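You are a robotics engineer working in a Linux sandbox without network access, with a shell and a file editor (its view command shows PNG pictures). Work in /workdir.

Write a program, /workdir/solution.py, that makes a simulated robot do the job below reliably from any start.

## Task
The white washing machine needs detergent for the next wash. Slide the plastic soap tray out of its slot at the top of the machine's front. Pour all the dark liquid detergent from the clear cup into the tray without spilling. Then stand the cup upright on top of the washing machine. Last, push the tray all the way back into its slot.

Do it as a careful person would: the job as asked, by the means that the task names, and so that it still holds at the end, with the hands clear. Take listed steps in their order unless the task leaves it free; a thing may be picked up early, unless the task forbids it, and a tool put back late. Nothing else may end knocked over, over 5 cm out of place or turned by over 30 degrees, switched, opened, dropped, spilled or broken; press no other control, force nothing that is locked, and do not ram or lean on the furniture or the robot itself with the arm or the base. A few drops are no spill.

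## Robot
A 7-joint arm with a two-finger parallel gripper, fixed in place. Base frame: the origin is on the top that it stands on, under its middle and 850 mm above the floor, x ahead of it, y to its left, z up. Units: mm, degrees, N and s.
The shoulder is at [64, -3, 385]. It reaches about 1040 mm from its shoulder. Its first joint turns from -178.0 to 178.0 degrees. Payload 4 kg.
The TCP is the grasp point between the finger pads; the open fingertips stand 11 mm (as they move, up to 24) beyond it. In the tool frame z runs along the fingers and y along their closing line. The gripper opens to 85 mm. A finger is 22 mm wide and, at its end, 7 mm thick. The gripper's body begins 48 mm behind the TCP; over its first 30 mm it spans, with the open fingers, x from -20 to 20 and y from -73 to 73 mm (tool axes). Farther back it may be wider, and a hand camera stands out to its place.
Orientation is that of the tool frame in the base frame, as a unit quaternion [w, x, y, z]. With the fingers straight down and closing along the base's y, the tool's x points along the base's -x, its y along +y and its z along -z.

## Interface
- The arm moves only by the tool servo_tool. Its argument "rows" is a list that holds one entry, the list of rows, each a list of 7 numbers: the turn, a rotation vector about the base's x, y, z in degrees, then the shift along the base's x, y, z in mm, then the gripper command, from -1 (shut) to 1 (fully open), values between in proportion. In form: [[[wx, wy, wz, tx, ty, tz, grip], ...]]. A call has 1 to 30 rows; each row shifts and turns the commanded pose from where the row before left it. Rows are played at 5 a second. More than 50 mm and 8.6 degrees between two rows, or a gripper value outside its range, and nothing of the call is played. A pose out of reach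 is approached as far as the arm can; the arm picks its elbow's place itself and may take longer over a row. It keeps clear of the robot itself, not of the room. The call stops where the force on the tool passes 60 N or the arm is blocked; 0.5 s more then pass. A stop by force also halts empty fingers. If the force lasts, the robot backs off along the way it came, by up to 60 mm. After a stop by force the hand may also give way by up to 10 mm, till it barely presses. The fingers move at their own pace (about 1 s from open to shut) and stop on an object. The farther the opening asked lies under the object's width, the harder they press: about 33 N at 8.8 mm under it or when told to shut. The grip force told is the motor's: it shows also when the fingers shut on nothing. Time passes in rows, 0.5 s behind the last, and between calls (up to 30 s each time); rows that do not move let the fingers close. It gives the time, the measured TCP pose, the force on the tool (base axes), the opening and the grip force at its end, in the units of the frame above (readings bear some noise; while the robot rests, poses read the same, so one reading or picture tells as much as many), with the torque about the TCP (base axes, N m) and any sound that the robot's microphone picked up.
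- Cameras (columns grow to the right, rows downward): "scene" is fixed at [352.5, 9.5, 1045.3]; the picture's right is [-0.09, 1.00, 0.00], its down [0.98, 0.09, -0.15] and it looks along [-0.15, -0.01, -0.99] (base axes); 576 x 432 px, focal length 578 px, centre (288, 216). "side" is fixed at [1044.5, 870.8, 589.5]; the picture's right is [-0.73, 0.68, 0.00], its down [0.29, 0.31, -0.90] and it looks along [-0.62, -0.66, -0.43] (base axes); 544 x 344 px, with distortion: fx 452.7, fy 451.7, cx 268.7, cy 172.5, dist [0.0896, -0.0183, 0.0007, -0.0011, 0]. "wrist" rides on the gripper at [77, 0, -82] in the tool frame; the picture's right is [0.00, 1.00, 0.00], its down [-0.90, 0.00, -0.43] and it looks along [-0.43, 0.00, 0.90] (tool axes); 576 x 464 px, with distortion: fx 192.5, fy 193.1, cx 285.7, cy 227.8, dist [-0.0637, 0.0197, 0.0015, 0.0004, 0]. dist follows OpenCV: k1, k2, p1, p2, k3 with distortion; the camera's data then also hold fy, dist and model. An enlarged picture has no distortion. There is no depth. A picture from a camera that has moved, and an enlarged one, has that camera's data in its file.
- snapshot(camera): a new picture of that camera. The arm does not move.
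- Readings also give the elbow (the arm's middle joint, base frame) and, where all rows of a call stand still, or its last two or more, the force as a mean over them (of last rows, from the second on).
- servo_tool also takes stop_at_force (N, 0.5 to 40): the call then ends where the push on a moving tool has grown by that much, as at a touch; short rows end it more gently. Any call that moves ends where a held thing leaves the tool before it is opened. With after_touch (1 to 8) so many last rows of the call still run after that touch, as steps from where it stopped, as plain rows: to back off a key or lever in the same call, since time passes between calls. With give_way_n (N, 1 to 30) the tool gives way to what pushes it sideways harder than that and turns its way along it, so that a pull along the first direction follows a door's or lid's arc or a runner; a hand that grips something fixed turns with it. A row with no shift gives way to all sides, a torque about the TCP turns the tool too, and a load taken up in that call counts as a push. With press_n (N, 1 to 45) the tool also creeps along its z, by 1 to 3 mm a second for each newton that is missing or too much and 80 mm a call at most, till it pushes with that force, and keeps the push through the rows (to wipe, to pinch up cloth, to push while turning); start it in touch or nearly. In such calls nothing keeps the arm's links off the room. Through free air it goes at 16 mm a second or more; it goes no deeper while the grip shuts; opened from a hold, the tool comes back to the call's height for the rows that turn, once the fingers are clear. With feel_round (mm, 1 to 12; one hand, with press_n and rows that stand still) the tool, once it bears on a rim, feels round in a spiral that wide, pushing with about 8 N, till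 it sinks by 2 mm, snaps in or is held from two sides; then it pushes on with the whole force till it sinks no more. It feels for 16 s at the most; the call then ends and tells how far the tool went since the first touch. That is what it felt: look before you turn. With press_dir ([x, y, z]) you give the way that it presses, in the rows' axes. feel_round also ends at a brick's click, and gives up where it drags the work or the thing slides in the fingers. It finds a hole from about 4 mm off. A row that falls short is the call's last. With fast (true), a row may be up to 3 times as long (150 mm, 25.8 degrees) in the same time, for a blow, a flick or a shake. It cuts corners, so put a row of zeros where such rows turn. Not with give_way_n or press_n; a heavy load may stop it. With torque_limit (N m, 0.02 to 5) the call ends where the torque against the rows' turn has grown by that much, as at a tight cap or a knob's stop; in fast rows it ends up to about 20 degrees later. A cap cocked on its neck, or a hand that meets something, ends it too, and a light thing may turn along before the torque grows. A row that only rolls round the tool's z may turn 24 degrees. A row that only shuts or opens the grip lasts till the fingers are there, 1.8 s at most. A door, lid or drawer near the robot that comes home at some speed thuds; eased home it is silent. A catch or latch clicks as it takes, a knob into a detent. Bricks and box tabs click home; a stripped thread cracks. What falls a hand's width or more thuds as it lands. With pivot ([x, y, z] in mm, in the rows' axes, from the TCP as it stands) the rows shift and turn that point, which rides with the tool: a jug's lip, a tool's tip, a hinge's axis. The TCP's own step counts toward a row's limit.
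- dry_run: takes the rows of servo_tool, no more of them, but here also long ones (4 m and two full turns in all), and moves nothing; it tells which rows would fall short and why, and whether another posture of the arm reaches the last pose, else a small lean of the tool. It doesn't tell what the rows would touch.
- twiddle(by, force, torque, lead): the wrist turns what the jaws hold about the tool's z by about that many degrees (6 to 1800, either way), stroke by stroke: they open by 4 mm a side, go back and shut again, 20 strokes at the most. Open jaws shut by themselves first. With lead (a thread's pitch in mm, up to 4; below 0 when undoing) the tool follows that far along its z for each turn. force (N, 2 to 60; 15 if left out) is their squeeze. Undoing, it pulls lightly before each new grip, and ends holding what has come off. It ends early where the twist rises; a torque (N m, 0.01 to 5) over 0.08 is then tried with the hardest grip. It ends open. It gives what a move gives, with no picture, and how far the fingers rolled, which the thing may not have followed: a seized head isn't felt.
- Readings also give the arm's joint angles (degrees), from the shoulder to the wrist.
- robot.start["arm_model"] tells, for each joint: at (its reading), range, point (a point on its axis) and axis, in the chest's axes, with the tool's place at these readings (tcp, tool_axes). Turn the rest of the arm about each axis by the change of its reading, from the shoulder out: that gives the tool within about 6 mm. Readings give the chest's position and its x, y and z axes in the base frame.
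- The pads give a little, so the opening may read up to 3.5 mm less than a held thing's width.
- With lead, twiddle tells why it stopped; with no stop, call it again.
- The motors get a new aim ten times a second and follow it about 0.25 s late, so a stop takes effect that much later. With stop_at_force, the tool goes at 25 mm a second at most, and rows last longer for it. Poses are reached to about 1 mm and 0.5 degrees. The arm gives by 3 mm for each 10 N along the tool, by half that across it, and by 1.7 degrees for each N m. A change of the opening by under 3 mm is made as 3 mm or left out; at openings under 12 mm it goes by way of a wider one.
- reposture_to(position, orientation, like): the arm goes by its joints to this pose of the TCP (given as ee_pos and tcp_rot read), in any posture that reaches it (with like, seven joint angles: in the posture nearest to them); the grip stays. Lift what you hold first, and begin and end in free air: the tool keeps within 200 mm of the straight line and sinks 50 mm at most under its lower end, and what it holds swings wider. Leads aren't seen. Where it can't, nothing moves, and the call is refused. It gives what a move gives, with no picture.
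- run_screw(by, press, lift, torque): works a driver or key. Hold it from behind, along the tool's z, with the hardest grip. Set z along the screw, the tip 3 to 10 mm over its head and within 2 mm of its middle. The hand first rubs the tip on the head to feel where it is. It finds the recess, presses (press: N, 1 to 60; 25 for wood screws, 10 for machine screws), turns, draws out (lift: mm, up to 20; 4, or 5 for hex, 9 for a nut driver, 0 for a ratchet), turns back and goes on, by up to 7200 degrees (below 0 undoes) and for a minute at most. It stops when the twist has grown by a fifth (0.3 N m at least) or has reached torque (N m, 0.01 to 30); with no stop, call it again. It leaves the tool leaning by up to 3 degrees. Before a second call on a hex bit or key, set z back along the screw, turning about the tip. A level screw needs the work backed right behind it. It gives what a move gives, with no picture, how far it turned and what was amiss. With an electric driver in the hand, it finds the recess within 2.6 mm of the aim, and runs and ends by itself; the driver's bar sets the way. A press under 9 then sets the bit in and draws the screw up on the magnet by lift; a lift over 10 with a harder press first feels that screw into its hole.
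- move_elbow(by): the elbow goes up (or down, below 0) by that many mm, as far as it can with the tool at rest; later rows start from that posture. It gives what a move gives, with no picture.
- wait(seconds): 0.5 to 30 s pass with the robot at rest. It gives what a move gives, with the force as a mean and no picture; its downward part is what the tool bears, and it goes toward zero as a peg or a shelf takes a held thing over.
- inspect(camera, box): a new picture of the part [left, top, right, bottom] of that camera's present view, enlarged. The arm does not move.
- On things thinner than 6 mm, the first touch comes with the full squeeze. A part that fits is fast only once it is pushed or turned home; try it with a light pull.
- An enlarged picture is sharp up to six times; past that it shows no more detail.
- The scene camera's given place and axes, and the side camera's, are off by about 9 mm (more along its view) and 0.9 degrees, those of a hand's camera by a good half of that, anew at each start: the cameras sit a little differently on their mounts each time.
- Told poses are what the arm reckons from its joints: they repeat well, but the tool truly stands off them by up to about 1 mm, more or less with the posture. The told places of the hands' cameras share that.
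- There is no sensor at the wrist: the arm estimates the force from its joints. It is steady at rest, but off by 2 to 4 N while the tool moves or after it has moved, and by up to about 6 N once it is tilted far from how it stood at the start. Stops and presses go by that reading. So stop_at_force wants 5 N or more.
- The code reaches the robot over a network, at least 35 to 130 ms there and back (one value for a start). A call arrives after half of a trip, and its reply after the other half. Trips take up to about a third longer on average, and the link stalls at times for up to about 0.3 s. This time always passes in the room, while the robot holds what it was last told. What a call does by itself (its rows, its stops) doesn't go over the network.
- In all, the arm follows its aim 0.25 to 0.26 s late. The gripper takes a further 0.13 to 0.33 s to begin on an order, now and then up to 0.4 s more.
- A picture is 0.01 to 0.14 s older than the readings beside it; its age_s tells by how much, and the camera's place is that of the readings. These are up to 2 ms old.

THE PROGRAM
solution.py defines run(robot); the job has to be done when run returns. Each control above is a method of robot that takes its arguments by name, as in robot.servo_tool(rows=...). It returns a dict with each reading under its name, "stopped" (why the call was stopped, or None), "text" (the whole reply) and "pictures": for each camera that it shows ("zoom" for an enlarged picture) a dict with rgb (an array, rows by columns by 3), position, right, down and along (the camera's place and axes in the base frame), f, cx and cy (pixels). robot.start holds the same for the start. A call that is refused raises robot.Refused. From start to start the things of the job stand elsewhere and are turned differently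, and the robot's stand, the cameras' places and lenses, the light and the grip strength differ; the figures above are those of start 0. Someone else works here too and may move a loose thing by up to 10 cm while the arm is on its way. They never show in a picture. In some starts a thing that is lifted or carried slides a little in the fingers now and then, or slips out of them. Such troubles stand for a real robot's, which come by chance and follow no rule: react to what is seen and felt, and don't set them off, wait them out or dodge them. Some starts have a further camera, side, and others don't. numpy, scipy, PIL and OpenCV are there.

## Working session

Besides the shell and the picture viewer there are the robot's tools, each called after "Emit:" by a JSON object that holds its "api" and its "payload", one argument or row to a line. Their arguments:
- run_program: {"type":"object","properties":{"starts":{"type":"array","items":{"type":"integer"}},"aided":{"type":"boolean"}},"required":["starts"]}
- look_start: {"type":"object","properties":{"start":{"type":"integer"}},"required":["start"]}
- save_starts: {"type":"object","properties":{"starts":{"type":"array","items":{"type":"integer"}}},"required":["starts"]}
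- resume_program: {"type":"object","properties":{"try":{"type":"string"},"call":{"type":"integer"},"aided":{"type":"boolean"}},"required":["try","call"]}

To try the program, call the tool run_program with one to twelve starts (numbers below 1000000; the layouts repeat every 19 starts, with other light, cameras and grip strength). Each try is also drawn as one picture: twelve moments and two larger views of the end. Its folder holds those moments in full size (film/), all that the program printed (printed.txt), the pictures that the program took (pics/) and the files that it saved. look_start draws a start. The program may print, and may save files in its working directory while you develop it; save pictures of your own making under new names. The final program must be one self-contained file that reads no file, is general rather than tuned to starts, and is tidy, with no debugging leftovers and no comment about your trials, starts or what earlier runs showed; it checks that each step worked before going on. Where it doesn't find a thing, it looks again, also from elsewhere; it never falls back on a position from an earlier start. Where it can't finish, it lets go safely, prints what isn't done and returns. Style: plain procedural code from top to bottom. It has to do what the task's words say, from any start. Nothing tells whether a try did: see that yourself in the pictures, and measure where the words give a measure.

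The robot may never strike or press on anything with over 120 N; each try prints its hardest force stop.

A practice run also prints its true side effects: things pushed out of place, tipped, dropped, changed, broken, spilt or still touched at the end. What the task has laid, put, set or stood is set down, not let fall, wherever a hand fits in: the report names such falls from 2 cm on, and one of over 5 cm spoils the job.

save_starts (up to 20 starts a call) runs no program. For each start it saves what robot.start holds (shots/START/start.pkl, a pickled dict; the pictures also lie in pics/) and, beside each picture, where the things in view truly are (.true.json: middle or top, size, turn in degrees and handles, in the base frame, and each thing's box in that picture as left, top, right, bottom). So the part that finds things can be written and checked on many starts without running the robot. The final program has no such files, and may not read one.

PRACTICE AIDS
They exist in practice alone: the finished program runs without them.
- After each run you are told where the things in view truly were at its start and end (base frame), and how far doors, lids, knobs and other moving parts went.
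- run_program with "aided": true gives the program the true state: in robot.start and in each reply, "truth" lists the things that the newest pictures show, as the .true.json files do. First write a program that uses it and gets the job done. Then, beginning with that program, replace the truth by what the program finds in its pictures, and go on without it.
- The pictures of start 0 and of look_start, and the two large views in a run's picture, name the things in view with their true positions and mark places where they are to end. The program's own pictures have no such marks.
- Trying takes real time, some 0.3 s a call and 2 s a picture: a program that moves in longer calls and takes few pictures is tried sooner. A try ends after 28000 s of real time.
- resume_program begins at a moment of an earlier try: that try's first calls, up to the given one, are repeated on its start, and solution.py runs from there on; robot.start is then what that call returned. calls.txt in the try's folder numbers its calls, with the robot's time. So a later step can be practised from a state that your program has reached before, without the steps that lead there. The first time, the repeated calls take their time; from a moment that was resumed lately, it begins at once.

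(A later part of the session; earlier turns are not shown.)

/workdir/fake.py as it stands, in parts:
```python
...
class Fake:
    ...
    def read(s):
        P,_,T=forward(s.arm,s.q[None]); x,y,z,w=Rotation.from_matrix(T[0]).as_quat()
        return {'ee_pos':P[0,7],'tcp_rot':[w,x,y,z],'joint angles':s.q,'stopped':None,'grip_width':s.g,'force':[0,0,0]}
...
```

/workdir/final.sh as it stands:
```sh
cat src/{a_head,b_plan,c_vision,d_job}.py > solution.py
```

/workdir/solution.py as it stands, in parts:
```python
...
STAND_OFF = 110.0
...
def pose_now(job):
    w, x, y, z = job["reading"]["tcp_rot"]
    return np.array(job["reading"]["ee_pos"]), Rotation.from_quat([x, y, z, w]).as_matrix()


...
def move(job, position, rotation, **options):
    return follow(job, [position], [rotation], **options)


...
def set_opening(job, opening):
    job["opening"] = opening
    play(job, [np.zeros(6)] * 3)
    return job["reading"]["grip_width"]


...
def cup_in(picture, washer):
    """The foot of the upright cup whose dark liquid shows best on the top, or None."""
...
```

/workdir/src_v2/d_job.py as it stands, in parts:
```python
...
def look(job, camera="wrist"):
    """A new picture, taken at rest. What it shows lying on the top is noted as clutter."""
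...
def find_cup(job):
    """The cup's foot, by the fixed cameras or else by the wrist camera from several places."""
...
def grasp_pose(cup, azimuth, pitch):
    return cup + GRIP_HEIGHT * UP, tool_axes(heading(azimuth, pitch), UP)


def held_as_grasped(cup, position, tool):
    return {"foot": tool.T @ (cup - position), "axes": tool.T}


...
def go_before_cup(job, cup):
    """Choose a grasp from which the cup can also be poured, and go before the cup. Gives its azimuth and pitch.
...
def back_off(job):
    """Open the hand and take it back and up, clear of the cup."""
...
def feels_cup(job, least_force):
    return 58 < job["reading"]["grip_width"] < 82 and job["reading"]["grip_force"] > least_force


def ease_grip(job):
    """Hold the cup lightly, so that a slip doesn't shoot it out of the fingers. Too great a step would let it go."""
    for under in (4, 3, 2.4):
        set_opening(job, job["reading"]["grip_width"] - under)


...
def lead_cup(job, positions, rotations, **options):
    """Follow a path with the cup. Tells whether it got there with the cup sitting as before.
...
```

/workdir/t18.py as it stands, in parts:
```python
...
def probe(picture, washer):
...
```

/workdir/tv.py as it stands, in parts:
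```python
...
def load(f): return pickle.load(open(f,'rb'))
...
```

```bash
cd /workdir && cat src/d_job.py; cat src/z_debug.py
```

```text
# ---------------------------------------------------------------- looking

def corrected(job, camera, picture):
    """The picture with its camera in its true place, as far as that is known."""
    offset = job["camera_offset"] if camera == "wrist" else np.zeros(3)
    return {**picture, "position": picture["position"] + pose_now(job)[1] @ offset}


def look(job, camera="wrist"):
    """A new picture, taken at rest. What it shows lying on the top is noted as clutter."""
    play(job, [np.zeros(6)])
    picture = corrected(job, camera, job["robot"].snapshot(camera=camera)["pictures"][camera])
    if "washer" in job:
        seen = clutter_in(picture, job["washer"], 8 if camera == "wrist" else 25)
        job["sightings"][camera] = seen or job["sightings"].get(camera, [])
    return picture


def obstacles(job):
    return tray_boxes(job["tray_out"]) + sum(job["sightings"].values(), [])


def leaning_tool(job, inward, sideways):
    """Fingers down and the camera away from the washer, leant towards its front and along it."""
    return job["washer"]["axes"] @ turn(EAST, inward) @ turn(NORTH, sideways) @ tool_axes(-UP, -NORTH)


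def look_down_on(job, x, y):
    """A wrist picture from above a place in the washer's frame."""
    paths, costs = [], []
    for sideways, inward in product((0, -12, 12), (0, 20)):
        tool = leaning_tool(job, inward, sideways)
        paths.append(polyline([to_base(job["washer"], (x, y, -40)) - 215 * tool[:, 2]], tool, 1))
        costs.append(abs(sideways) / 12 + inward / 5)
    go_to_best(job, postures(job, paths, costs, hand_spheres(FULL_OPENING), [THINGS_ON_TOP]), paths)
    set_opening(job, FULL_OPENING)
    return look(job)


def look_at_tray(job, out):
    return look_down_on(job, np.mean(HANDLE_X), -175 - 0.7 * out)


def locate_washer(job):
    """Find the washer roughly in all cameras, then exactly with the wrist camera above its tray."""
    start = job["robot"].start["pictures"]
    job["camera_offset"] = camera_offset(start["wrist"], *pose_now(job))[0]
    pictures = [corrected(job, camera, picture) for camera, picture in start.items()]
    roll = -85 if joints_now(job)[6] > 0 else 85
    for looks_left in (2, 1, 0):
        (score, washer), *others = washer_guesses(pictures)
        rivals = [other_score for other_score, other in others
                  if np.linalg.norm(to_washer(washer, to_base(other, (-200, -200, 0))) - (-200, -200, 0)) > 80]
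        if not looks_left or score > max(0.8, rivals[0] + 0.12):
            break
        position, tool = job["aim"]
        move(job, position, tool @ turn(UP, roll), swing=8)
        pictures += [look(job), look(job, "scene")]
    if score < 0.6:
        raise RuntimeError("the washer is not to be seen")
    job["washer"] = washer
    for x, y in ((-190, -175), (-140, -150), (-230, -200)):
        washer, quality = fit_washer(look_down_on(job, x, y), job["washer"])
        if quality > 0.45:
            job["washer"] = washer
            return
    raise RuntimeError("the tray's handle is not to be seen")


def measure_tray(job, expected):
    """See how far the tray stands out, looking first where it is expected. Gives the picture."""
    job["tray_out"] = max(job["tray_out"], expected)
    for out in (expected, 100, TRAVEL, 0):
        picture = look_at_tray(job, out)
        found, quality = fit_tray(picture, job["washer"])
        if quality > 0.42:
            job["tray_out"] = float(np.clip(found, 0, TRAVEL))
            return picture
    raise RuntimeError("the tray is not to be seen")


def find_cup(job):
    """The cup's foot, by the fixed cameras or else by the wrist camera from several places."""
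    for camera in job["robot"].start["pictures"]:
        cup = cup_in(look(job, camera), job["washer"])
        if cup is not None:
            return cup
    for x, y in ((-190, -175), (-160, 60), (120, -150), (120, 60)):
        try:
            pictures = look_down_on(job, x, y), look(job, "scene")
        except RuntimeError:
            continue
        for picture in pictures:
            cup = cup_in(picture, job["washer"])
            if cup is not None:
                return cup
    raise RuntimeError("no cup with detergent is to be seen")


# ---------------------------------------------------------------- the tray

def handle_grip(slant, pitch, camera_side):
    """A pinch on the handle's top and lower edge, with the upper fingertip at the tray's front.
    Gives the TCP and the tool's rotation in the washer's frame, and the closing line's lean from the vertical."""
    along = heading(90 - slant, pitch)
    closing = unit(np.cross(EAST, along))
    tool = tool_axes(along, camera_side * np.cross(closing, along))
    upper_y = FACE_Y - 1 - 7 * closing[1]
    y = upper_y - fingertip_reach(30) * along[1] - 15 * closing[1] - 11 * abs(tool[1, 0])
    z = np.mean(HANDLE_Z) + closing[1] / closing[2] * ((upper_y + HANDLE_Y) / 2 - y)
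    return np.array([np.mean(HANDLE_X) - 0.6 * slant, y, z]), tool, np.degrees(np.arcsin(closing[1]))


def pull_handle(job, tries):
    """Pinch the handle and draw the tray off its catch, if the arm reaches, far enough to get in behind its front.
    With each try on the catch the pinch is more level and bears down more, so that it holds better.
    Gives how far the tray should now stand out."""
    washer, out, caught = job["washer"], job["tray_out"], job["tray_out"] < 10
    paths, costs = [], []
    for slant, pitch, camera_side in product(range(-55, 56, 10), (3, 10, 17, 23, 27, 31), (-1, 1)):
        grip, tool, lean = handle_grip(slant, pitch, camera_side)
        for end in PULLS if caught else PULLS[:2]:
            away = grip - (end + 33 - 0.65 * lean) * NORTH
            corners = [grip - out * NORTH - 40 * tool[:, 2], grip - out * NORTH, grip - end * NORTH,
                       away, away + 45 * UP]
            if lean < STEEPEST_PINCH and end > out + 5:
                paths.append(polyline(to_base(washer, corners), washer["axes"] @ tool, 2))
                costs.append((1 + 3 * tries * caught) * lean / 8 + (PULLS[0] - end) / 18)
    set_opening(job, 45)
    corners, tools = go_to_best(job, postures(job, paths, costs, hand_spheres(45, False), [THINGS_ON_TOP]), paths)
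    ready, grip, pulled, away, above = corners[::2]
    tool = tools[0]
    move(job, ready, tool)
    move(job, grip, tool, step=5, stop_at_force=12)
    if 18 < set_opening(job, 0) < 40:
        pressed = grip - min(3 + 4 * tries, 15) * UP
        corners = [pressed, pressed - 16 * washer["axes"][:, 1], pulled] if caught else [pulled]
        follow(job, corners, [tool] * len(corners), step=4)
        out += np.linalg.norm(pulled - grip)
    set_opening(job, 45)
    shift(job, away - pulled, step=10)
    shift(job, above - away, step=15)
    return out


def draw_tray_out(job):
    """Reach in behind the tray's front with shut fingers and slide the tray to the end of its runners."""
    washer, out = job["washer"], job["tray_out"]
    paths, costs = [], []
    for inward, sideways in product((15, 25), (0, -15, 15, -30, 30)):
        tool = leaning_tool(job, inward, sideways)
        tip = (MAIN_COMPARTMENT_X, PANEL_BACK - out + min(24, out / 2 - 13) + 0.35 * inward, PANEL_TOP - 20)
        inside = to_base(washer, tip) - fingertip_reach(0) * tool[:, 2]
        drawn = inside - (TRAVEL - out + 10) * washer["axes"][:, 1]
        paths.append(polyline([inside - 90 * tool[:, 2], inside, drawn, drawn - 90 * tool[:, 2]], tool, 4))
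        costs.append(abs(sideways) / 40 + inward / 40)
    set_opening(job, 0)
    corners, tools = go_to_best(job, postures(job, paths, costs, hand_spheres(0, False), [THINGS_ON_TOP]), paths)
    ready, inside, drawn, _ = corners[::4]
    tool, outward = tools[0], -washer["axes"][:, 1]
    move(job, ready, tool)
    if move(job, inside, tool, step=5, stop_at_force=10):
        if move(job, drawn - 35 * outward, tool, step=5, stop_at_force=25):
            move(job, drawn + 12 * outward, tool, step=2.5, stop_at_force=10)
        shift(job, -12 * outward, step=5)
    shift(job, -90 * tool[:, 2])


def push_tray_home(job, force):
    """Push on the tray's front with shut fingers until it resists with that force."""
    washer, out = job["washer"], job["tray_out"]
    inward_way = washer["axes"][:, 1]
    paths, costs = [], []
    for inward, sideways in product((28, 38, 50), (0, -15, 15, -30, 30, -45, 45)):
        tool = leaning_tool(job, inward, sideways)
        home = to_base(washer, (np.mean(PANEL_X), FACE_Y, -50)) - tool @ [-11, 0, fingertip_reach(0)]
        before = home - (out + 25) * inward_way
        paths.append(polyline([before + 70 * UP, before, home, home - 40 * inward_way + 70 * UP], tool, 5))
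        costs.append(abs(sideways) / 40 + abs(inward - 38) / 30)
    set_opening(job, 0)
    corners, tools = go_to_best(job, postures(job, paths, costs, hand_spheres(0, False), [THINGS_ON_TOP]), paths)
    ready, before, home, _ = corners[::5]
    tool = tools[0]
    move(job, ready, tool)
    if move(job, before, tool, step=5, stop_at_force=10):
        move(job, home - 15 * inward_way, tool, step=5, stop_at_force=30)
        move(job, home + 30 * inward_way, tool, step=2, stop_at_force=force)
    back = pose_now(job)[0] - 40 * inward_way
    follow(job, [back, back + 70 * UP], [tool, tool], step=15)


def open_tray(job):
    """Pull the tray by its handle until the fingers fit in behind its front, then draw it out from there."""
    room_for_fingers = 55
    for tries in range(8):
        if job["tray_out"] < room_for_fingers:
            measure_tray(job, pull_handle(job, tries))
        else:
            draw_tray_out(job)
            measure_tray(job, TRAVEL)
            room_for_fingers = 65
        if job["tray_out"] > TRAVEL - 15:
            return
    raise RuntimeError("the tray does not come out")


def shut_tray(job):
    for force in (27, 34, 40):
        push_tray_home(job, force)
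        measure_tray(job, 0)
        if job["tray_out"] < 3.5:
            return
    raise RuntimeError("the tray does not go home")


# ---------------------------------------------------------------- the cup
# A held cup is told by its foot and its axes in the tool's frame.

def grasp_pose(cup, azimuth, pitch):
    return cup + GRIP_HEIGHT * UP, tool_axes(heading(azimuth, pitch), UP)


def held_as_grasped(cup, position, tool):
    return {"foot": tool.T @ (cup - position), "axes": tool.T}


def upright_tool(held, azimuth):
    """The tool's rotation that holds the cup upright, with the fingers pointing to `azimuth`."""
    level = held["axes"].T
    return turn(UP, azimuth - azimuth_of(level[:, 2])) @ level


def foot_now(job):
    position, tool = pose_now(job)
    return position + tool @ job["held"]["foot"]


def clutter_gap(job, feet):
    """The least gap between the clutter and cups at these places."""
    centres = to_washer(job["washer"], feet) * [1, 1, 0]
    return box_gap(centres[None], CUP_RIM, sum(job["sightings"].values(), []))[0]


def carry_path(job, start, start_azimuth, end, end_azimuth, held):
    """Round the arm's foot from one TCP position to another, with the cup upright and low above what it passes."""
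    foot = job["arm"]["foot"] * [1, 1, 0]
    bearings = azimuth_of(np.array([start, end]) - foot)
    sweep = wrapped(bearings[1] - bearings[0])
    swing = sweep + wrapped(end_azimuth - bearings[1]) - wrapped(start_azimuth - bearings[0])
    share = np.linspace(0, 1, 21)
    radii = np.interp(share, [0, 1], [np.linalg.norm((p - foot)[:2]) for p in (start, end)])
    tools = turn(UP, swing * share) @ upright_tool(held, start_azimuth)
    high = foot + radii[:, None] * turn(UP, bearings[0] + sweep * share)[:, :, 0]
    high[:, 2] = GRIP_HEIGHT + CARRY_HEIGHT + (CLUTTER_HEIGHT if clutter_gap(job, high) < 25 else 0)
    return np.vstack([high, end]), np.concatenate([tools, tools[-1:]])


def pour_path(held, target, azimuth, side, swing, floor):
    """Tip the cup to `side` of the fingers' way with its lip over `target` and nothing under `floor`.
    The whole turns by `swing` about the vertical meanwhile. Gives the path and the lip's height as it pours."""
    upright, way = upright_tool(held, azimuth), heading(azimuth + side, 0)
    spins = turn(UP, swing * POUR_TILTS / POUR_TILTS[-1])
    tools = spins @ turn(np.cross(UP, way), POUR_TILTS) @ upright
    lips = tools @ (held["foot"] + upright.T @ (CUP_HEIGHT * UP + CUP_RIM * way))
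    spheres = np.vstack([hand_spheres(75)[len(HAND_BODY):], cup_spheres(held)])
    lowest = (tools[:, 2] @ spheres[:, :3].T - spheres[:, 3]).min(1)
    positions = target - lips - 8 * (spins @ way)
    positions[:, 2] = floor - lowest
    return (positions, tools), (positions + lips)[(POUR_TILTS > 60) & (POUR_TILTS < 105), 2].mean()


def plan_pour(job, joints, held):
    """The cheapest way from a posture with the cup in hand to the tray: (cost, carrying path, pouring path)."""
    points, _, tools = forward(job["arm"], joints[None])
    start, start_azimuth = points[0, 7], azimuth_of(tools[0, :, 2])
    spheres = np.vstack([hand_spheres(75), cup_spheres(held)])
    middle = (PANEL_BACK - job["tray_out"] - TOP_Y) / 2
    above = to_base(job["washer"], (MAIN_COMPARTMENT_X, middle + 25, GRIP_HEIGHT + CARRY_HEIGHT))
    azimuths = azimuth_of(above - job["arm"]["foot"]) + np.arange(-125, 126, 25)
    carries = [carry_path(job, start, start_azimuth, above, azimuth, held) for azimuth in azimuths]
    arrived, carry_costs = rate(job, np.tile(joints, (len(carries), 1)), *stacked(carries), spheres, obstacles(job))
    options = []
    for i, inward, side, swing, floor in product(np.flatnonzero(np.isfinite(carry_costs)), (0, 35),
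                                                 (-60, -30, 0, 30, 60), (-40, 0, 40), (-22, -2, 18)):
        target = to_base(job["washer"], (MAIN_COMPARTMENT_X, middle + inward, 0))
        (positions, tools), lip = pour_path(held, target, azimuths[i], side, swing, floor)
        lead = np.linspace(above, [*positions[0, :2], above[2]], 3)[1:]
        path = np.vstack([lead, positions]), np.concatenate([tools[[0] * len(lead)], tools])
        options.append((i, path, carry_costs[i] + lip / 15 + inward / 35 + abs(swing) / 80 + (side / 60) ** 2))
    if not options:
        return np.inf, None, None
    which, paths, costs = zip(*options)
    costs = rate(job, arrived[list(which)], *stacked(paths), spheres, obstacles(job))[1] + costs
    best = costs.argmin()
    return costs[best], carries[which[best]], paths[best]


def plan_set_down(job):
    """The carrying path to just above a free place near the middle of the top."""
    held, (start, tool) = job["held"], pose_now(job)
    carries, landings, costs = [], [], []
    for x, y in product(range(-210, 211, 60), range(-180, 181, 60)):
        place = to_base(job["washer"], (x, y, 0))
        room = clutter_gap(job, [place])
        for off in (0, -30, 30, -60, 60, -90, 90) if room > 25 else ():
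            azimuth = azimuth_of(place - job["arm"]["foot"]) + off
            end_tool = upright_tool(held, azimuth)
            end = place - end_tool @ held["foot"]
            back = end - 70 * end_tool[:, 2]
            carries.append(carry_path(job, start, azimuth_of(tool[:, 2]), end + 14 * UP, azimuth, held))
            landings.append(polyline([end, end - 12 * UP, back, [*back[:2], 185]], end_tool, 3))
            costs.append(np.hypot(x, y) / 150 + abs(off) / 200 + max(0, 130 - room) / 40)
    joints, carry_costs = rate(job, np.tile(joints_now(job), (len(carries), 1)), *stacked(carries),
                               np.vstack([hand_spheres(75), cup_spheres(held)]), obstacles(job))
    costs = rate(job, joints, *stacked(landings), hand_spheres(FULL_OPENING), obstacles(job))[1] + carry_costs + costs
    if not np.isfinite(costs.min()):
        raise RuntimeError("the arm reaches no free place for the cup")
    return carries[costs.argmin()]


def go_before_cup(job, cup):
    """Choose a grasp from which the cup can also be poured, and go before the cup. Gives its azimuth and pitch.
    The flatter the fingers lie, the less a slipping cup is apt to slide off them."""
    bearing = azimuth_of(cup - job["arm"]["foot"])
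    grasps = [(bearing + off, pitch) for off in range(-120, 121, 15) for pitch in (7, 15, 27, 40)]
    paths, costs = [], []
    for azimuth, pitch in grasps:
        position, tool = grasp_pose(cup, azimuth, pitch)
        near = position - STAND_OFF * tool[:, 2]
        paths.append(polyline([[*near[:2], 185], near, position, position + CARRY_HEIGHT * UP], tool, 3))
        costs.append(pitch / 8 + abs(azimuth - bearing) / 200)
    ways, tried = [], []
    for cost, index, first, last in postures(job, paths, costs, hand_spheres(FULL_OPENING), obstacles(job)):
        if len(ways) < 5 and len(tried) < 40 and all(np.abs(first - other).max() > 18 for other in tried):
            tried.append(first)
            cost += plan_pour(job, last, held_as_grasped(cup, *grasp_pose(cup, *grasps[index])))[0]
            if np.isfinite(cost):
                ways.append((cost, index, first, last))
    set_opening(job, FULL_OPENING)
    return go_to_best(job, sorted(ways, key=lambda way: way[0]), grasps)


def back_off(job):
    """Open the hand and take it back and up, clear of the cup."""
    set_opening(job, FULL_OPENING)
    job["held"] = None
    position, tool = pose_now(job)
    back = position - min(70, max(0, 130 - position[2]) / max(-tool[2, 2], 0.1)) * tool[:, 2]
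    follow(job, [back, [*back[:2], max(back[2], 185)]], [tool, tool], step=12)


def feels_cup(job, least_force):
    return 58 < job["reading"]["grip_width"] < 82 and job["reading"]["grip_force"] > least_force


def ease_grip(job):
    """Hold the cup lightly, so that a slip doesn't shoot it out of the fingers. Too great a step would let it go."""
    for under in (4, 3, 2.4):
        set_opening(job, job["reading"]["grip_width"] - under)


def take_cup(job):
    """Find the cup, close in on it while watching it, and grip it."""
    cup = None
    for _ in range(8):
        planned = cup = find_cup(job) if cup is None else cup
        azimuth, pitch = go_before_cup(job, cup)
        for short, leeway in ((STAND_OFF, 40), (55, 20), (0, 9), (None, 7)):
            before, cup = cup, cup_in(look(job), job["washer"])
            if cup is None or np.linalg.norm(cup - before) > leeway or np.linalg.norm(cup - planned) > 45:
                break
            if leeway < 10:
                cup = (cup + before) / 2
            if short is None:
                set_opening(job, 0)
                if feels_cup(job, 10):
                    job["cup"], job["held"] = cup, held_as_grasped(cup, *pose_now(job))
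                    ease_grip(job)
                    return
                cup = None
                break
            position, tool = grasp_pose(cup, azimuth, pitch)
            if not move(job, position - short * tool[:, 2], tool, **(
                    {"step": 20} if short == STAND_OFF else {"step": 5, "stop_at_force": 8})):
                break
        back_off(job)
    raise RuntimeError("the cup could not be taken")


def lead_cup(job, positions, rotations, **options):
    """Follow a path with the cup. Tells whether it got there with the cup sitting as before.
    If the grip has slackened, it closes on the cup again, or else leaves it where it fell."""
    force = job["reading"]["grip_force"]
    arrived = follow(job, positions, rotations, **options)
    if feels_cup(job, 0.45 * force):
        return arrived
    set_opening(job, max(0, job["reading"]["grip_width"] - 6))
    if feels_cup(job, 6):
        set_opening(job, job["reading"]["grip_width"] - 2.6)
    else:
        back_off(job)
    return False


def pour(job):
    """Carry the cup to the tray, tip it slowly, let it drain and right it. Tells whether it got that far."""
    cost, carry, path = plan_pour(job, joints_now(job), job["held"])
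    if not np.isfinite(cost):
        raise RuntimeError("the arm can't bring the cup over the tray")
    if not lead_cup(job, *carry, step=20):
        return False
    positions, tools = path
    set_opening(job, 0)
    drained = (lead_cup(job, positions[:9], tools[:9], step=15, swing=4)
               and lead_cup(job, positions[9:], tools[9:], step=10, swing=1.3))
    if drained:
        job["reading"] = job["robot"].wait(seconds=8)
    for _ in range(3):
        reached = np.linalg.norm(tools - job["aim"][1], axis=(1, 2)).argmin()
        if job["held"] and lead_cup(job, positions[reached::-1], tools[reached::-1], step=15, swing=4):
            ease_grip(job)
            break
    return drained


def put_down(job):
    """Lower the cup until the top bears it, and let go."""
    for _ in range(3):
        shift(job, (-RIDE - foot_now(job)[2]) * UP, step=2, stop_at_force=6)
        if foot_now(job)[2] < 5:
            break
    job["cup"] = foot_now(job) * [1, 1, 0]
    back_off(job)


def stand_cup(job):
    """Carry the cup to a free place on the top and put it down."""
    look(job, "scene")
    for _ in range(4):
        if job["held"] and lead_cup(job, *plan_set_down(job), step=20):
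            put_down(job)
    if job["held"]:
        raise RuntimeError("the cup does not get to a free place")


def empty_cup(job):
    """Pour the detergent into the tray and stand the cup on the top. A cup that slips is set down and taken anew."""
    for _ in range(4):
        take_cup(job)
        drained = pour(job)
        stand_cup(job)
        if drained and cup_in(look(job), job["washer"]) is None:
            return
    raise RuntimeError("the detergent does not leave the cup")


def check_cup(job):
    """See that the empty cup stands upright on the top."""
    for place in (None, (-190, -175), (-30, -200), (-30, 60), (-190, 60)):
        try:
            picture = look_down_on(job, *place) if place else look(job)
        except RuntimeError:
            continue
        if empty_cup_in(picture, job["washer"], job["cup"]) is not None:
            return
    raise RuntimeError("the cup is not seen standing on the washer")


def check_detergent(job):
    """See that the detergent lies in the tray."""
    picture = measure_tray(job, TRAVEL)
    front = PANEL_BACK - job["tray_out"]
    floor = patch((MAIN_COMPARTMENT_X - 25, MAIN_COMPARTMENT_X + 25), (front + 50, front + 110), TRAY_FLOOR)
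    if blueness(picture, job["washer"], to_base(job["washer"], floor)) < 0.08:
        raise RuntimeError("no detergent is seen in the tray")


# ---------------------------------------------------------------- the job

def free_hand(job):
    """Put down the cup, if the hand holds it and there is a safe place for it."""
    try:
        if job["held"]:
            stand_cup(job)
    except (RuntimeError, job["robot"].Refused):
        if (np.abs(to_washer(job["washer"], foot_now(job))[:2]) < (TOP_X - CUP_RIM, TOP_Y - CUP_RIM)).all():
            put_down(job)
        else:
            print("The hand keeps the cup, as it would fall here.")


def run(robot):
    job = {"robot": robot, "reading": robot.start, "arm": arm_model(robot.start), "opening": FULL_OPENING,
           "tray_out": 0.0, "sightings": {}, "held": None}
    job["aim"] = pose_now(job)
    to_do = ["slide the tray out", "pour the detergent", "stand the cup on the washer", "push the tray in"]
    try:
        locate_washer(job)
        open_tray(job)
        del to_do[0]
        empty_cup(job)
        check_cup(job)
        check_detergent(job)
        del to_do[:2]
        shut_tray(job)
        print("The detergent is in the tray, the cup stands on the washer and the tray is shut.")
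    except (RuntimeError, robot.Refused) as trouble:
        free_hand(job)
        print(f"Stopped: {trouble}. Not done, or not seen to be done: {', '.join(to_do)}.")


import pickle as _pk, time as _time, sys as _sys, traceback as _tb
DIPS = True; _N = [0]; _JOB = {}; _LOG = open("log.txt", "w")
def LOG(*a): print(*a, file=_LOG, flush=True)
def _callers():
    f = _sys._getframe(2); names = []
    while f and len(names) < 6:
        if f.f_code.co_name not in ("play", "follow", "move", "shift", "call", "travel", "look", "lead_cup", "go_to_best", "look_down_on", "look_at_tray", "wrapper"): names.append(f.f_code.co_name)
        if "job" in f.f_locals: _JOB["job"] = f.f_locals["job"]
        f = f.f_back
    return names
class _Log:
    def __init__(s, robot): s.r = robot; s.start = robot.start; s.Refused = robot.Refused; s.t = _time.process_time(); s.n = 0
    def __getattr__(s, name):
        def call(**kw):
            cpu = _time.process_time() - s.t; s.n += 1; names = _callers()
            try: r = getattr(s.r, name)(**kw)
            except s.Refused as e:
                LOG("REFUSED", name, e); s.t = _time.process_time(); raise
            if name == "snapshot":
                _N[0] += 1; job = _JOB["job"]
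                _pk.dump(dict(pic=r["pictures"][kw["camera"]], truth=r.get("truth"), r={k: v for k, v in job["reading"].items() if k not in ("pictures", "truth")},
                              job={k: v for k, v in job.items() if k not in ("robot", "reading")}), open(f"k{_N[0]:03d}_{names[0]}_{kw['camera']}.pkl", "wb"))
                LOG(f"#{s.n} picture k{_N[0]:03d}", kw["camera"])
            elif "ee_pos" in r:
                extra = {k: v for k, v in r.items() if k not in ('stopped','text','time_s','ee_pos','tcp_rot','force','ft_torque','grip_width','grip_force','joint angles','elbow',"joints allow a turn about the tool's z of",'chest position','chest axes','truth','pictures','mean force') and not k.startswith("stopped in")}
                dev = " dev %.0f" % np.abs(np.array(kw["like"]) - r["joint angles"]).max() if "like" in kw else ""
                c = [t for t in r.get("truth") or [] if "cup" in t["name"]]
                if c and 30 < r["grip_width"] < 82:
                    P, T = pose_now({"reading": r}); dev += " cup%s t%s" % ((T.T @ (c[0]["centre"] - P)).round().tolist(), c[0].get("tilt"))
                job = _JOB["job"]; p = to_washer(job["washer"], r["ee_pos"]) if "washer" in job else np.array(r["ee_pos"])
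                LOG(f"#{s.n} {r['time_s']:.1f} {names[1]}/{names[0]} {name[:5]} p{p.round(1).tolist()} F{[round(x) for x in r['force']]} w{r['grip_width']}/{r['grip_force']} q{[round(x) for x in r['joint angles']]}{dev}", (r["stopped"] or "")[:70], extra or "", f"cpu {cpu:.1f}" if cpu > 1 else "")
            s.t = _time.process_time()
            if name == "wait" and DIPS: s.snapshot(camera="wrist")
            return r
        return call
def _watch(name, show):
    f = globals()[name]
    def wrapper(*a, **k):
        r = f(*a, **k); v = show(r, *a); LOG("   >", name, v)
        pass
        return r
    globals()[name] = wrapper
_watch("camera_offset", lambda r, *a: (r[0].round(1).tolist(), round(float(r[1]), 2)))
_watch("washer_guesses", lambda r, *a: [(round(float(s), 2), w["origin"][:2].round().tolist(), int(w["yaw"])) for s, w in r[:3]])
_watch("fit_washer", lambda r, *a: (r[0]["origin"][:2].round(1).tolist(), round(float(r[0]["yaw"]), 2), round(float(r[1]), 2)))
_watch("fit_tray", lambda r, *a: (float(r[0]), round(float(r[1]), 2)))
_watch("cup_in", lambda r, p, w: None if r is None else (r[:2].round(1).tolist(), to_washer(w, r)[:2].round(1).tolist()))
def _raw(p, w):
    shade = balanced(p, w).mean(2); image = np.where(shade > 0.55, shade ** 5, np.nan)
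    feet = to_base(w, patch((20 - TOP_X, TOP_X - 20), (20 - TOP_Y, TOP_Y - 20), count=180))
    return round(float(edge_score(p, image, *wall_outline(p, feet), 5).max()), 2)
_watch("empty_cup_in", lambda r, p, w, e: (_raw(p, w), None if r is None else (r[:2].round(1).tolist(), round(float(np.linalg.norm(r - e))))))
_watch("blueness", lambda r, *a: round(float(r), 2))
_watch("go_before_cup", lambda r, *a: np.round(r).tolist())
_watch("route", lambda r, *a: None if r is None else len(r))
_run = run
def run(robot):
    try: _run(_Log(robot))
    except Exception:
        LOG(_tb.format_exc()); print(_tb.format_exc()[-400:])
```

Emit:
{"api": "resume_program", "payload": {
  "try": "runs/035_start190",
  "call": 65
}}

```text
start 190: the program ran to its end; ended at 214 s after 22 calls; force stops 0; side effects: blend cup tipped; blend cup is still touched; picture: runs/036_start190/film.png
truly, at the start (base frame, mm): apron washer soap drawer middle [366.0, 93.0, -80.0], slid to 0.0 (shut 0.0, open 200.0); blending cup middle [440.0, -266.0, 48.0], turned -2.0 degrees; apron washer top top [180.0, -105.0, 0.0], turned 180.0 degrees; apron dryer start button middle [545.0, 196.0, -89.0], slid to -0.0 (shut 0.0, open 2.0); apron dryer power button middle [650.0, 196.0, -89.0], slid to -0.0 (shut 0.0, open 2.0); apron washer program dial middle [185.0, 184.0, -73.0], turned to -0.0 degrees (shut 0.0, open 315.0)
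truly, at the end (base frame, mm): apron washer soap drawer middle [366.0, 293.0, -80.0], slid to 200.0 (shut 0.0, open 200.0); blending cup middle [343.0, 279.0, 40.0], turned 65.0 degrees; apron washer top top [180.0, -105.0, 0.0], turned 180.0 degrees; apron washer program dial middle [185.0, 184.0, -73.0], turned to -0.0 degrees (shut 0.0, open 315.0); apron dryer start button middle [545.0, 196.0, -89.0], slid to -0.0 (shut 0.0, open 2.0); apron dryer power button middle [650.0, 196.0, -89.0], slid to -0.0 (shut 0.0, open 2.0)
truly, parts that move: apron washer soap drawer slides from 0 (shut) to 200 (open) mm: 0 at the start, 0 to 200 on the way, 200 at the end; apron dryer start button slides from 0 (shut) to 2 (open) mm: -0 at the start, -0 to -0 on the way, -0 at the end; apron dryer power button slides from 0 (shut) to 2 (open) mm: -0 at the start, -0 to -0 on the way, -0 at the end; apron washer program dial turns from 0 (shut) to 315 (open) degrees: -0 at the start, -0 to -0 on the way, -0 at the end; apron dryer program dial turns from 0 (shut) to 315 (open) degrees: -0 at the start, -0 to -0 on the way, -0 at the end; apron washer door turns from 0 (shut) to 130 (open) degrees: 0 at the start, 0 to 0 on the way, 0 at the end; apron washer power button slides from 0 (shut) to 2 (open) mm: -0 at the start, -0 to -0 on the way, -0 at the end
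```

```bash
cd /workdir && ls runs/036_start190 && python3 -c "
from PIL import Image
import glob
fs=sorted(glob.glob('runs/036_start190/zz*.png'))
ims=[Image.open(f) for f in fs]
print([i.size for i in ims])
w,h=ims[0].size
M=Image.new('RGB',(3*w,2*h))
for k,i in enumerate(ims): M.paste(i,((k%3)*w,(k//3)*h))
M.save('v/a.png')
"; bash final.sh
```

```text
calls.txt
film
film.png
log.txt
pics
printed.txt
solution.py
zz1.pkl
zz1.png
zz2.pkl
zz2.png
zz3.pkl
zz3.png
zz4.pkl
zz4.png
zz5.pkl
zz5.png
zz6.pkl
zz6.png
[(576, 461), (576, 461), (576, 461), (576, 461), (576, 461), (576, 461)]
```

View /workdir/v/a.png

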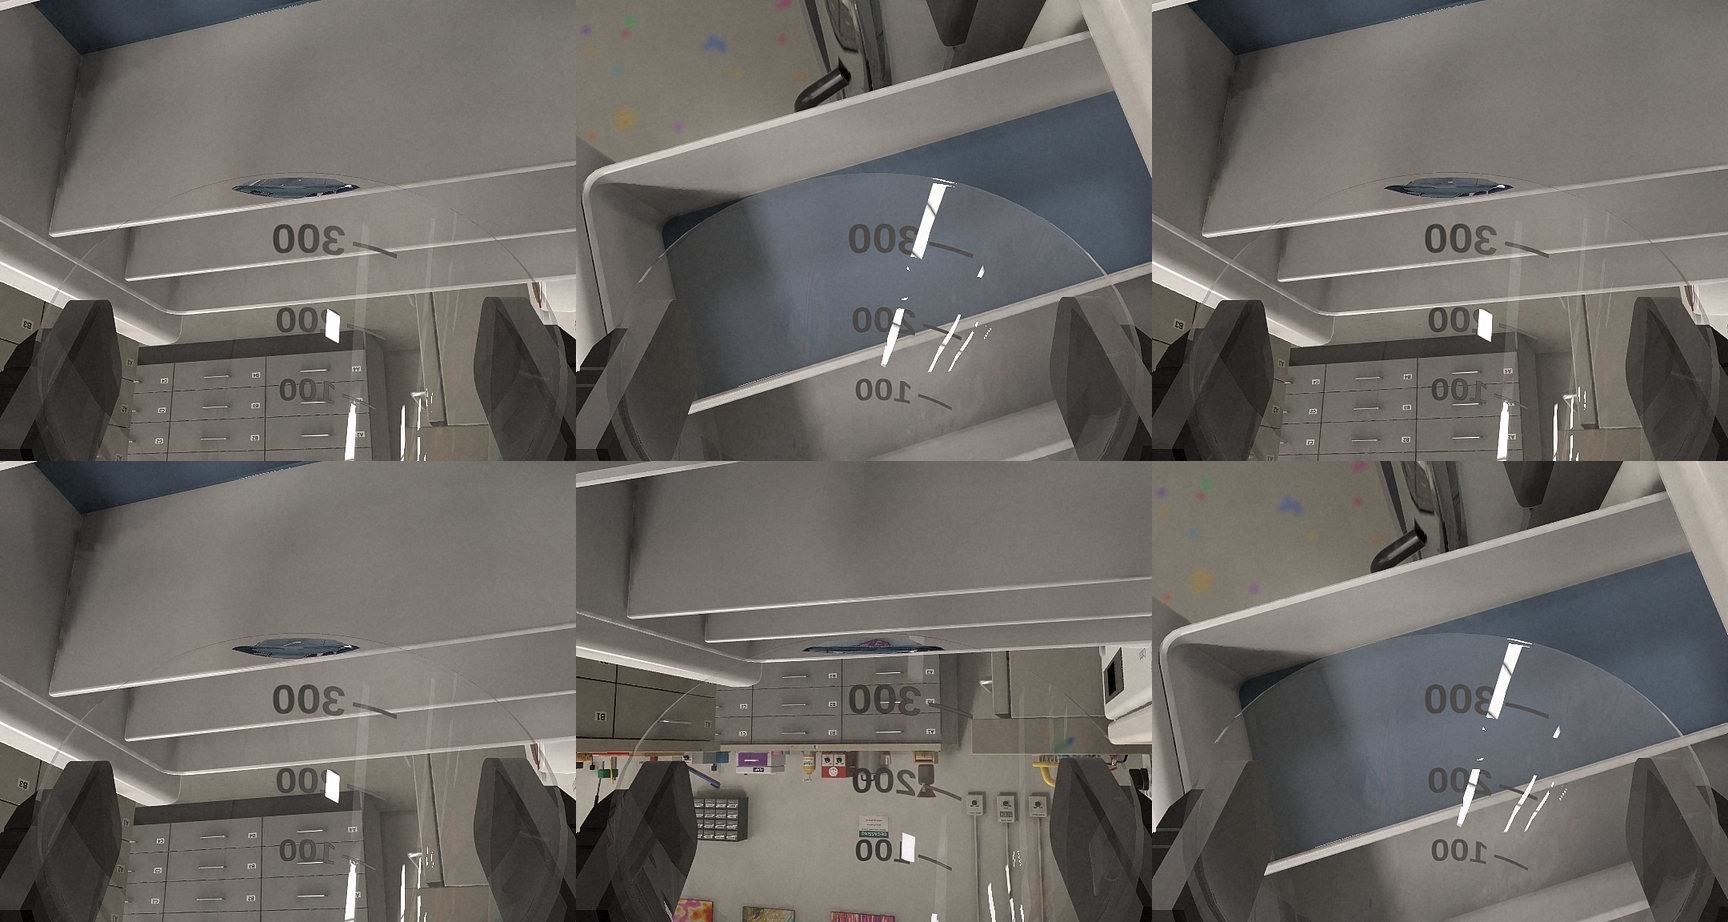

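```bash
cd /workdir && ls runs/036_start190/pics | tail -20; cat runs/036_start190/calls.txt | tail -25 | cut -c1-150
```

```text
089_zoom.json
089_zoom.png
094_zoom.json
094_zoom.png
099_zoom.json
099_zoom.png
105_zoom.json
105_zoom.png
109_zoom.json
109_zoom.png
114_zoom.json
114_zoom.png
63 133.3 s servo_tool
64 139.8 s servo_tool
65 148.5 s wait
66 149.2 s servo_tool
67 149.3 s inspect
68 151.9 s servo_tool
69 154.7 s servo_tool
70 165.3 s wait
71 165.4 s inspect
72 168.4 s servo_tool
73 170.8 s servo_tool
74 174.4 s wait
75 174.5 s inspect
76 177.1 s servo_tool
77 178.7 s wait
78 180.3 s servo_tool
79 183.9 s wait
80 184.0 s inspect
81 186.6 s servo_tool
82 202.1 s wait
83 202.2 s inspect
84 205.8 s servo_tool
85 208.6 s servo_tool
86 214.3 s wait
87 214.3 s inspect
```

```bash
cd /workdir && cat t18.py; echo ----; cat t19.py; echo ----; cat fake.py | head -80; ls runs/035_start190 | head -40
```

```text
exec(open('tv.py').read())
def probe(picture, washer):
    colours = balanced(picture, washer); liquid = liquid_mask(colours); out=[]
    image = (1.6 * colours[..., GREEN] - 0.6 * colours[..., BLUE]).clip(0.35, 0.9) + 0.2
    for blob in blobs_on_top(picture, washer, liquid, 15):
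        middle = to_base(washer, blob.mean(0) * [1, 1, 0]); pixel = np.linalg.norm(picture["position"] - middle) / picture["f"]
        def score(changes, spacing):
            points, outward = liquid_outline(picture, middle + changes * [1, 1, 0], 35 + changes[:, 2])
            return edge_score(picture, image, points, outward, 1.3 * pixel + 0.5 * spacing)
        change, quality = best_fit(score, (44, 44, 22), 23); foot = middle + change * [1, 1, 0]
        pts=foot + patch((-18, 18), (-18, 18), 25 + change[2])
        out.append(dict(q=round(float(quality),2),level=round(35+change[2]),surf=round(float(np.nan_to_num(sample(picture, liquid * 1.0, pts)).mean()),2),green=round(float(np.nanmedian(sample(picture,colours[...,1],pts))),2)))
    return out
for d in sorted(glob.glob('runs/0[23][089]_start*')):
    fs=glob.glob(d+'/k*_empty_cup_wrist.pkl')
    if fs:
        k=load(fs[0]); k2=load(sorted(glob.glob(d+'/k*_take_cup_wrist.pkl'))[0])
        print(d[5:],'after',probe(k['pic'],k['job']['washer']),'before',probe(k2['pic'],k['job']['washer']))
----
exec(open('t18.py').read().split("for d in")[0])
for s in (192,207,190,191):
    for f in sorted(glob.glob(f'runs/035_start{s}/k*_take_cup_wrist.pkl'))[:4]:
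        k=load(f); p=k['pic']; W=k['job']['washer']; col=balanced(p,W); c=shot(s%19)[2]
        pts=c+patch((-15,15),(-15,15),15); v=[round(float(np.nanmedian(sample(p,col[...,i],pts))),2) for i in range(3)]
        print(s,f[-24:-19],probe(p,W),v)
for d in sorted(glob.glob('runs/035_start*')):
    k=load(glob.glob(d+'/k*_empty_cup_wrist.pkl')[0]); p=k['pic']; col=balanced(p,k['job']['washer']); pts=k['job']['cup']+patch((-15,15),(-15,15),3)
    print(d[-3:],[round(float(np.nanmedian(sample(p,col[...,i],pts))),2) for i in range(3)],end=' ')
----
# kinematic stand-in for the robot, for checking the planner without the simulator
exec(open('tv.py').read()); exec(open('src/d_job.py').read())
class Fake:
    class Refused(Exception): pass
    def __init__(s,start): s.start=start; s.arm=arm_model(start); s.q=np.array(start['joint angles']); s.g=85.2; s.Q=[]
    def read(s):
        P,_,T=forward(s.arm,s.q[None]); x,y,z,w=Rotation.from_matrix(T[0]).as_quat()
        return {'ee_pos':P[0,7],'tcp_rot':[w,x,y,z],'joint angles':s.q,'stopped':None,'grip_width':s.g,'force':[0,0,0]}
    def servo_tool(s,rows,**kw):
        P,_,T=forward(s.arm,s.q[None]); p,T=P[0,7],T[0]
        for r in rows[0]:
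            p=p+r[3:6]; T=Rotation.from_rotvec(np.radians(r[:3])).as_matrix()@T
            s.q=inverse(s.arm,s.q[None],p[None],T[None],3)[0][0]; s.Q.append(s.q)
            s.g=max((r[6]+1)*42.6, 28 if p[2]<-70 else 0)
        return s.read()
    def reposture_to(s,position,orientation,like): s.q=np.array(like); s.n+=1; return s.read()
    def wait(s,seconds): return s.read()
    n=0
def DEBUG(*a): pass
PULLTEST=look=DEBUG
OUT=[]
def say(*a): OUT.append(' '.join(map(str,a)))
_post=postures
def postures(job,paths,costs,*a):
    w=_post(job,paths,costs,*a); f=sys._getframe(1).f_code.co_name
    if f!='look_down_on' or not w: say(f[:6],'%.1f(%.1f);'%(w[0][0],costs[w[0][1]]) if w else None)
    return w
_route=route
def route(*a):
    t=time.time(); r=_route(*a)
    if r is None or len(r)>6 or time.time()-t>2: say('[route',None if r is None else len(r),'%.0fs]'%(time.time()-t))
    return r
def trial(i,cup=None,robot=None,part='all'):
    st,W,c,T=shot(i); OUT.clear()
    if robot is not None:
        W=washer_at(*(-turn(UP,robot[2])@[*robot[:2],0])[:2],robot[2])
    rb=Fake(st); job={"robot": rb, "reading": st, "arm": arm_model(st), "opening": FULL_OPENING,"tray_out": 0.0, "sightings": {}, "pushes":0}
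    job['aim']=pose_now(job); job['washer']=W
    if robot is None: job['sightings']['scene']=clutter_in(st['pictures']['scene'],W,25)
    if cup is not None: c=to_base(job['washer'],[*cup,0])
    say(i,'robot',to_washer(job['washer'],[0,0,0])[:2].round(),W['yaw'],'cup',to_washer(job['washer'],c)[:2].round())
    t0=time.time()
    try:
        if part!='cup':
            look_at_tray(job,0); job['tray_out']=pull_handle(job,0)-6; say('out',round(job['tray_out'])); look_at_tray(job,job['tray_out'])
            if job['tray_out']<55: job['tray_out']=pull_handle(job,1)-6; say('out',round(job['tray_out'])); look_at_tray(job,75)
            draw_tray_out(job)
        job['tray_out']=200; look_at_tray(job,200)
        if part!='tray':
            az,pitch=go_before_cup(job,c); p,T=grasp_pose(c,az,pitch); say('grasp',round(az-azimuth_of(c-job['arm']['foot'])),pitch)
            move(job,p-STAND_OFF*T[:,2],T); move(job,p,T); held=held_as_grasped(c,p,T); job["held"]=held
            cost,carry,tip=plan_pour(job,joints_now(job),held); say('pour %.1f z%.0f'%(cost,tip[0][-4,2]))
            follow(job,*carry); follow(job,*tip); follow(job,tip[0][::-1],tip[1][::-1])
            follow(job,*plan_set_down(job)); say('at',to_washer(W,foot_now(job))[:2].round()); shift(job,-14*UP); back_off(job)
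        if part!='cup': push_tray_home(job,27); look_at_tray(job,0)
    except (RuntimeError,TypeError) as e: say('FAIL',e)
    say('n',rb.n,'%.0fs'%(time.time()-t0))
    return ' '.join(OUT)
if __name__=='__main__':
    from multiprocessing import Pool
    with Pool(2) as P:
        for l in P.imap(trial,map(int,sys.argv[1:])): print(l,flush=True)
calls.txt
film
film.png
k001_locate_washer_wrist.pkl
k002_measure_tray_wrist.pkl
k003_measure_tray_wrist.pkl
k004_find_cup_scene.pkl
k005_take_cup_wrist.pkl
k006_take_cup_wrist.pkl
k007_take_cup_wrist.pkl
k008_take_cup_wrist.pkl
k009_pour_wrist.pkl
k010_stand_cup_scene.pkl
k011_empty_cup_wrist.pkl
k012_check_cup_wrist.pkl
k013_measure_tray_wrist.pkl
k014_measure_tray_wrist.pkl
log.txt
pics
printed.txt
solution.py
```

```bash
cd /workdir && cat > t20.py <<'E'
exec(open('t18.py').read().split("for d in")[0])
for d in sorted(glob.glob('runs/03[05]_start*')):
    row=[]
    for f in sorted(glob.glob(d+'/k*_find_cup_*.pkl'))[:1]+sorted(glob.glob(d+'/k*_take_cup_wrist.pkl'))[:4]:
        k=load(f); r=probe(k['pic'],k['job']['washer']); b=max(r,key=lambda x:x['q']+x['surf']) if r else None
        row.append(None if b is None else f"{b['q']}/{b['surf']}")
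    print(d[5:],*row)
E
python3 t20.py
```

```text
030_start102 0.76/0.78 0.78/0.97 0.83/1.0 0.75/0.99 0.51/0.4
030_start104 0.91/1.0 0.76/0.96 0.81/1.0 0.72/1.0 0.66/0.73
030_start105 0.79/0.86 0.82/0.98 0.85/1.0 0.76/1.0 0.55/0.39
030_start107 0.71/0.79 0.79/0.99 0.8/1.0 0.72/1.0 0.49/0.37
030_start108 0.92/1.0 0.79/1.0 0.82/1.0 0.74/1.0 0.5/0.38
030_start109 0.86/1.0 0.78/0.99 0.82/1.0 0.71/1.0 0.59/0.82
030_start110 0.84/0.62 0.77/1.0 0.82/1.0 0.72/1.0 0.52/0.48
030_start49 None 0.71/0.54 0.66/0.75 0.64/0.67 0.91/1.0
035_start190 0.68/0.55 0.75/0.98 0.72/1.0 0.65/0.99 0.5/0.58
035_start191 0.77/0.87 0.77/0.99 0.82/1.0 0.72/1.0 0.52/0.44
035_start192 0.88/1.0 0.74/0.92 0.84/1.0 0.76/1.0 0.5/0.33
035_start193 0.77/0.63 0.77/1.0 0.83/1.0 0.71/1.0 0.54/0.62
035_start194 0.87/1.0 0.75/0.95 0.82/1.0 0.73/1.0 0.43/0.69
035_start195 0.82/0.63 0.8/1.0 0.84/1.0 0.76/1.0 0.52/0.44
035_start196 0.78/1.0 0.77/0.99 0.78/1.0 0.7/0.99 0.5/0.35
035_start198 0.91/1.0 0.79/0.99 0.8/1.0 0.69/0.99 0.49/0.72
035_start201 0.09/0.9 0.73/0.55 0.69/0.72 0.66/0.7 0.92/1.0
035_start206 0.91/1.0 0.8/0.97 0.83/1.0 0.73/0.99 0.54/0.57
035_start207 0.76/0.66 0.78/1.0 0.81/1.0 0.7/0.99 0.52/0.62
035_start208 0.93/1.0 0.8/1.0 0.86/1.0 0.77/0.99 0.56/0.49
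```

```bash
cd /workdir && python3 - <<'E'
s=open('src/d_job.py').read()
a=s.index('def take_cup(job):'); b=s.index('def lead_cup(')
new='''def close_in(job, cup):
    """Bring the open fingers round the cup, looking at it again at each step.
    Tells whether they got there and where the cup was last seen, or None if it is lost from sight."""
    planned = cup
    azimuth, pitch = go_before_cup(job, cup)
    for short, leeway in ((STAND_OFF, 40), (55, 20), (0, 9)):
        before, cup = cup, cup_in(look(job), job["washer"])
        if cup is None or np.linalg.norm(cup - before) > leeway or np.linalg.norm(cup - planned) > 45:
            return False, cup
        if short == 0:
            cup = (cup + before) / 2
        position, tool = grasp_pose(cup, azimuth, pitch)
        pace = {"step": 20} if short == STAND_OFF else {"step": 5, "stop_at_force": 8}
        if not move(job, position - short * tool[:, 2], tool, **pace):
            return False, cup
    seen = cup_in(look(job), job["washer"])
    if seen is None:  # the liquid may not show from this near; the grip will tell
        return True, cup
    return (True, (cup + seen) / 2) if np.linalg.norm(seen - cup) < 7 else (False, seen)


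def take_cup(job):
    """Find the cup, close in on it and grip it."""
    cup = None
    for _ in range(8):
        there, cup = close_in(job, find_cup(job) if cup is None else cup)
        if there:
            set_opening(job, 0)
            if feels_cup(job, 10):
                job["cup"], job["held"] = cup, held_as_grasped(cup, *pose_now(job))
                ease_grip(job)
                return
            cup = None
        back_off(job)
    raise RuntimeError("the cup could not be taken")


'''
open('src/d_job.py','w').write(s[:a]+new+s[b:])
E
bash final.sh && python3 -c "import ast;ast.parse(open('solution.py').read())" && awk 'length>120' solution.py; python3 -m pyflakes solution.py 2>&1 | head; python3 - <<'E'
import re
s=open('/workdir/solution.py').read()
names=set(re.findall(r'^def (\w+)',s,re.M))|set(re.findall(r'\b[A-Z][A-Z_]{2,}\b',s))
print([n for n in names if len(re.findall(r'\b'+n+r'\b',s))<2])
E
wc -l solution.py; cp -r src src_v3
```

```text
python3.13: No module named pyflakes
['run']
1148 solution.py
```

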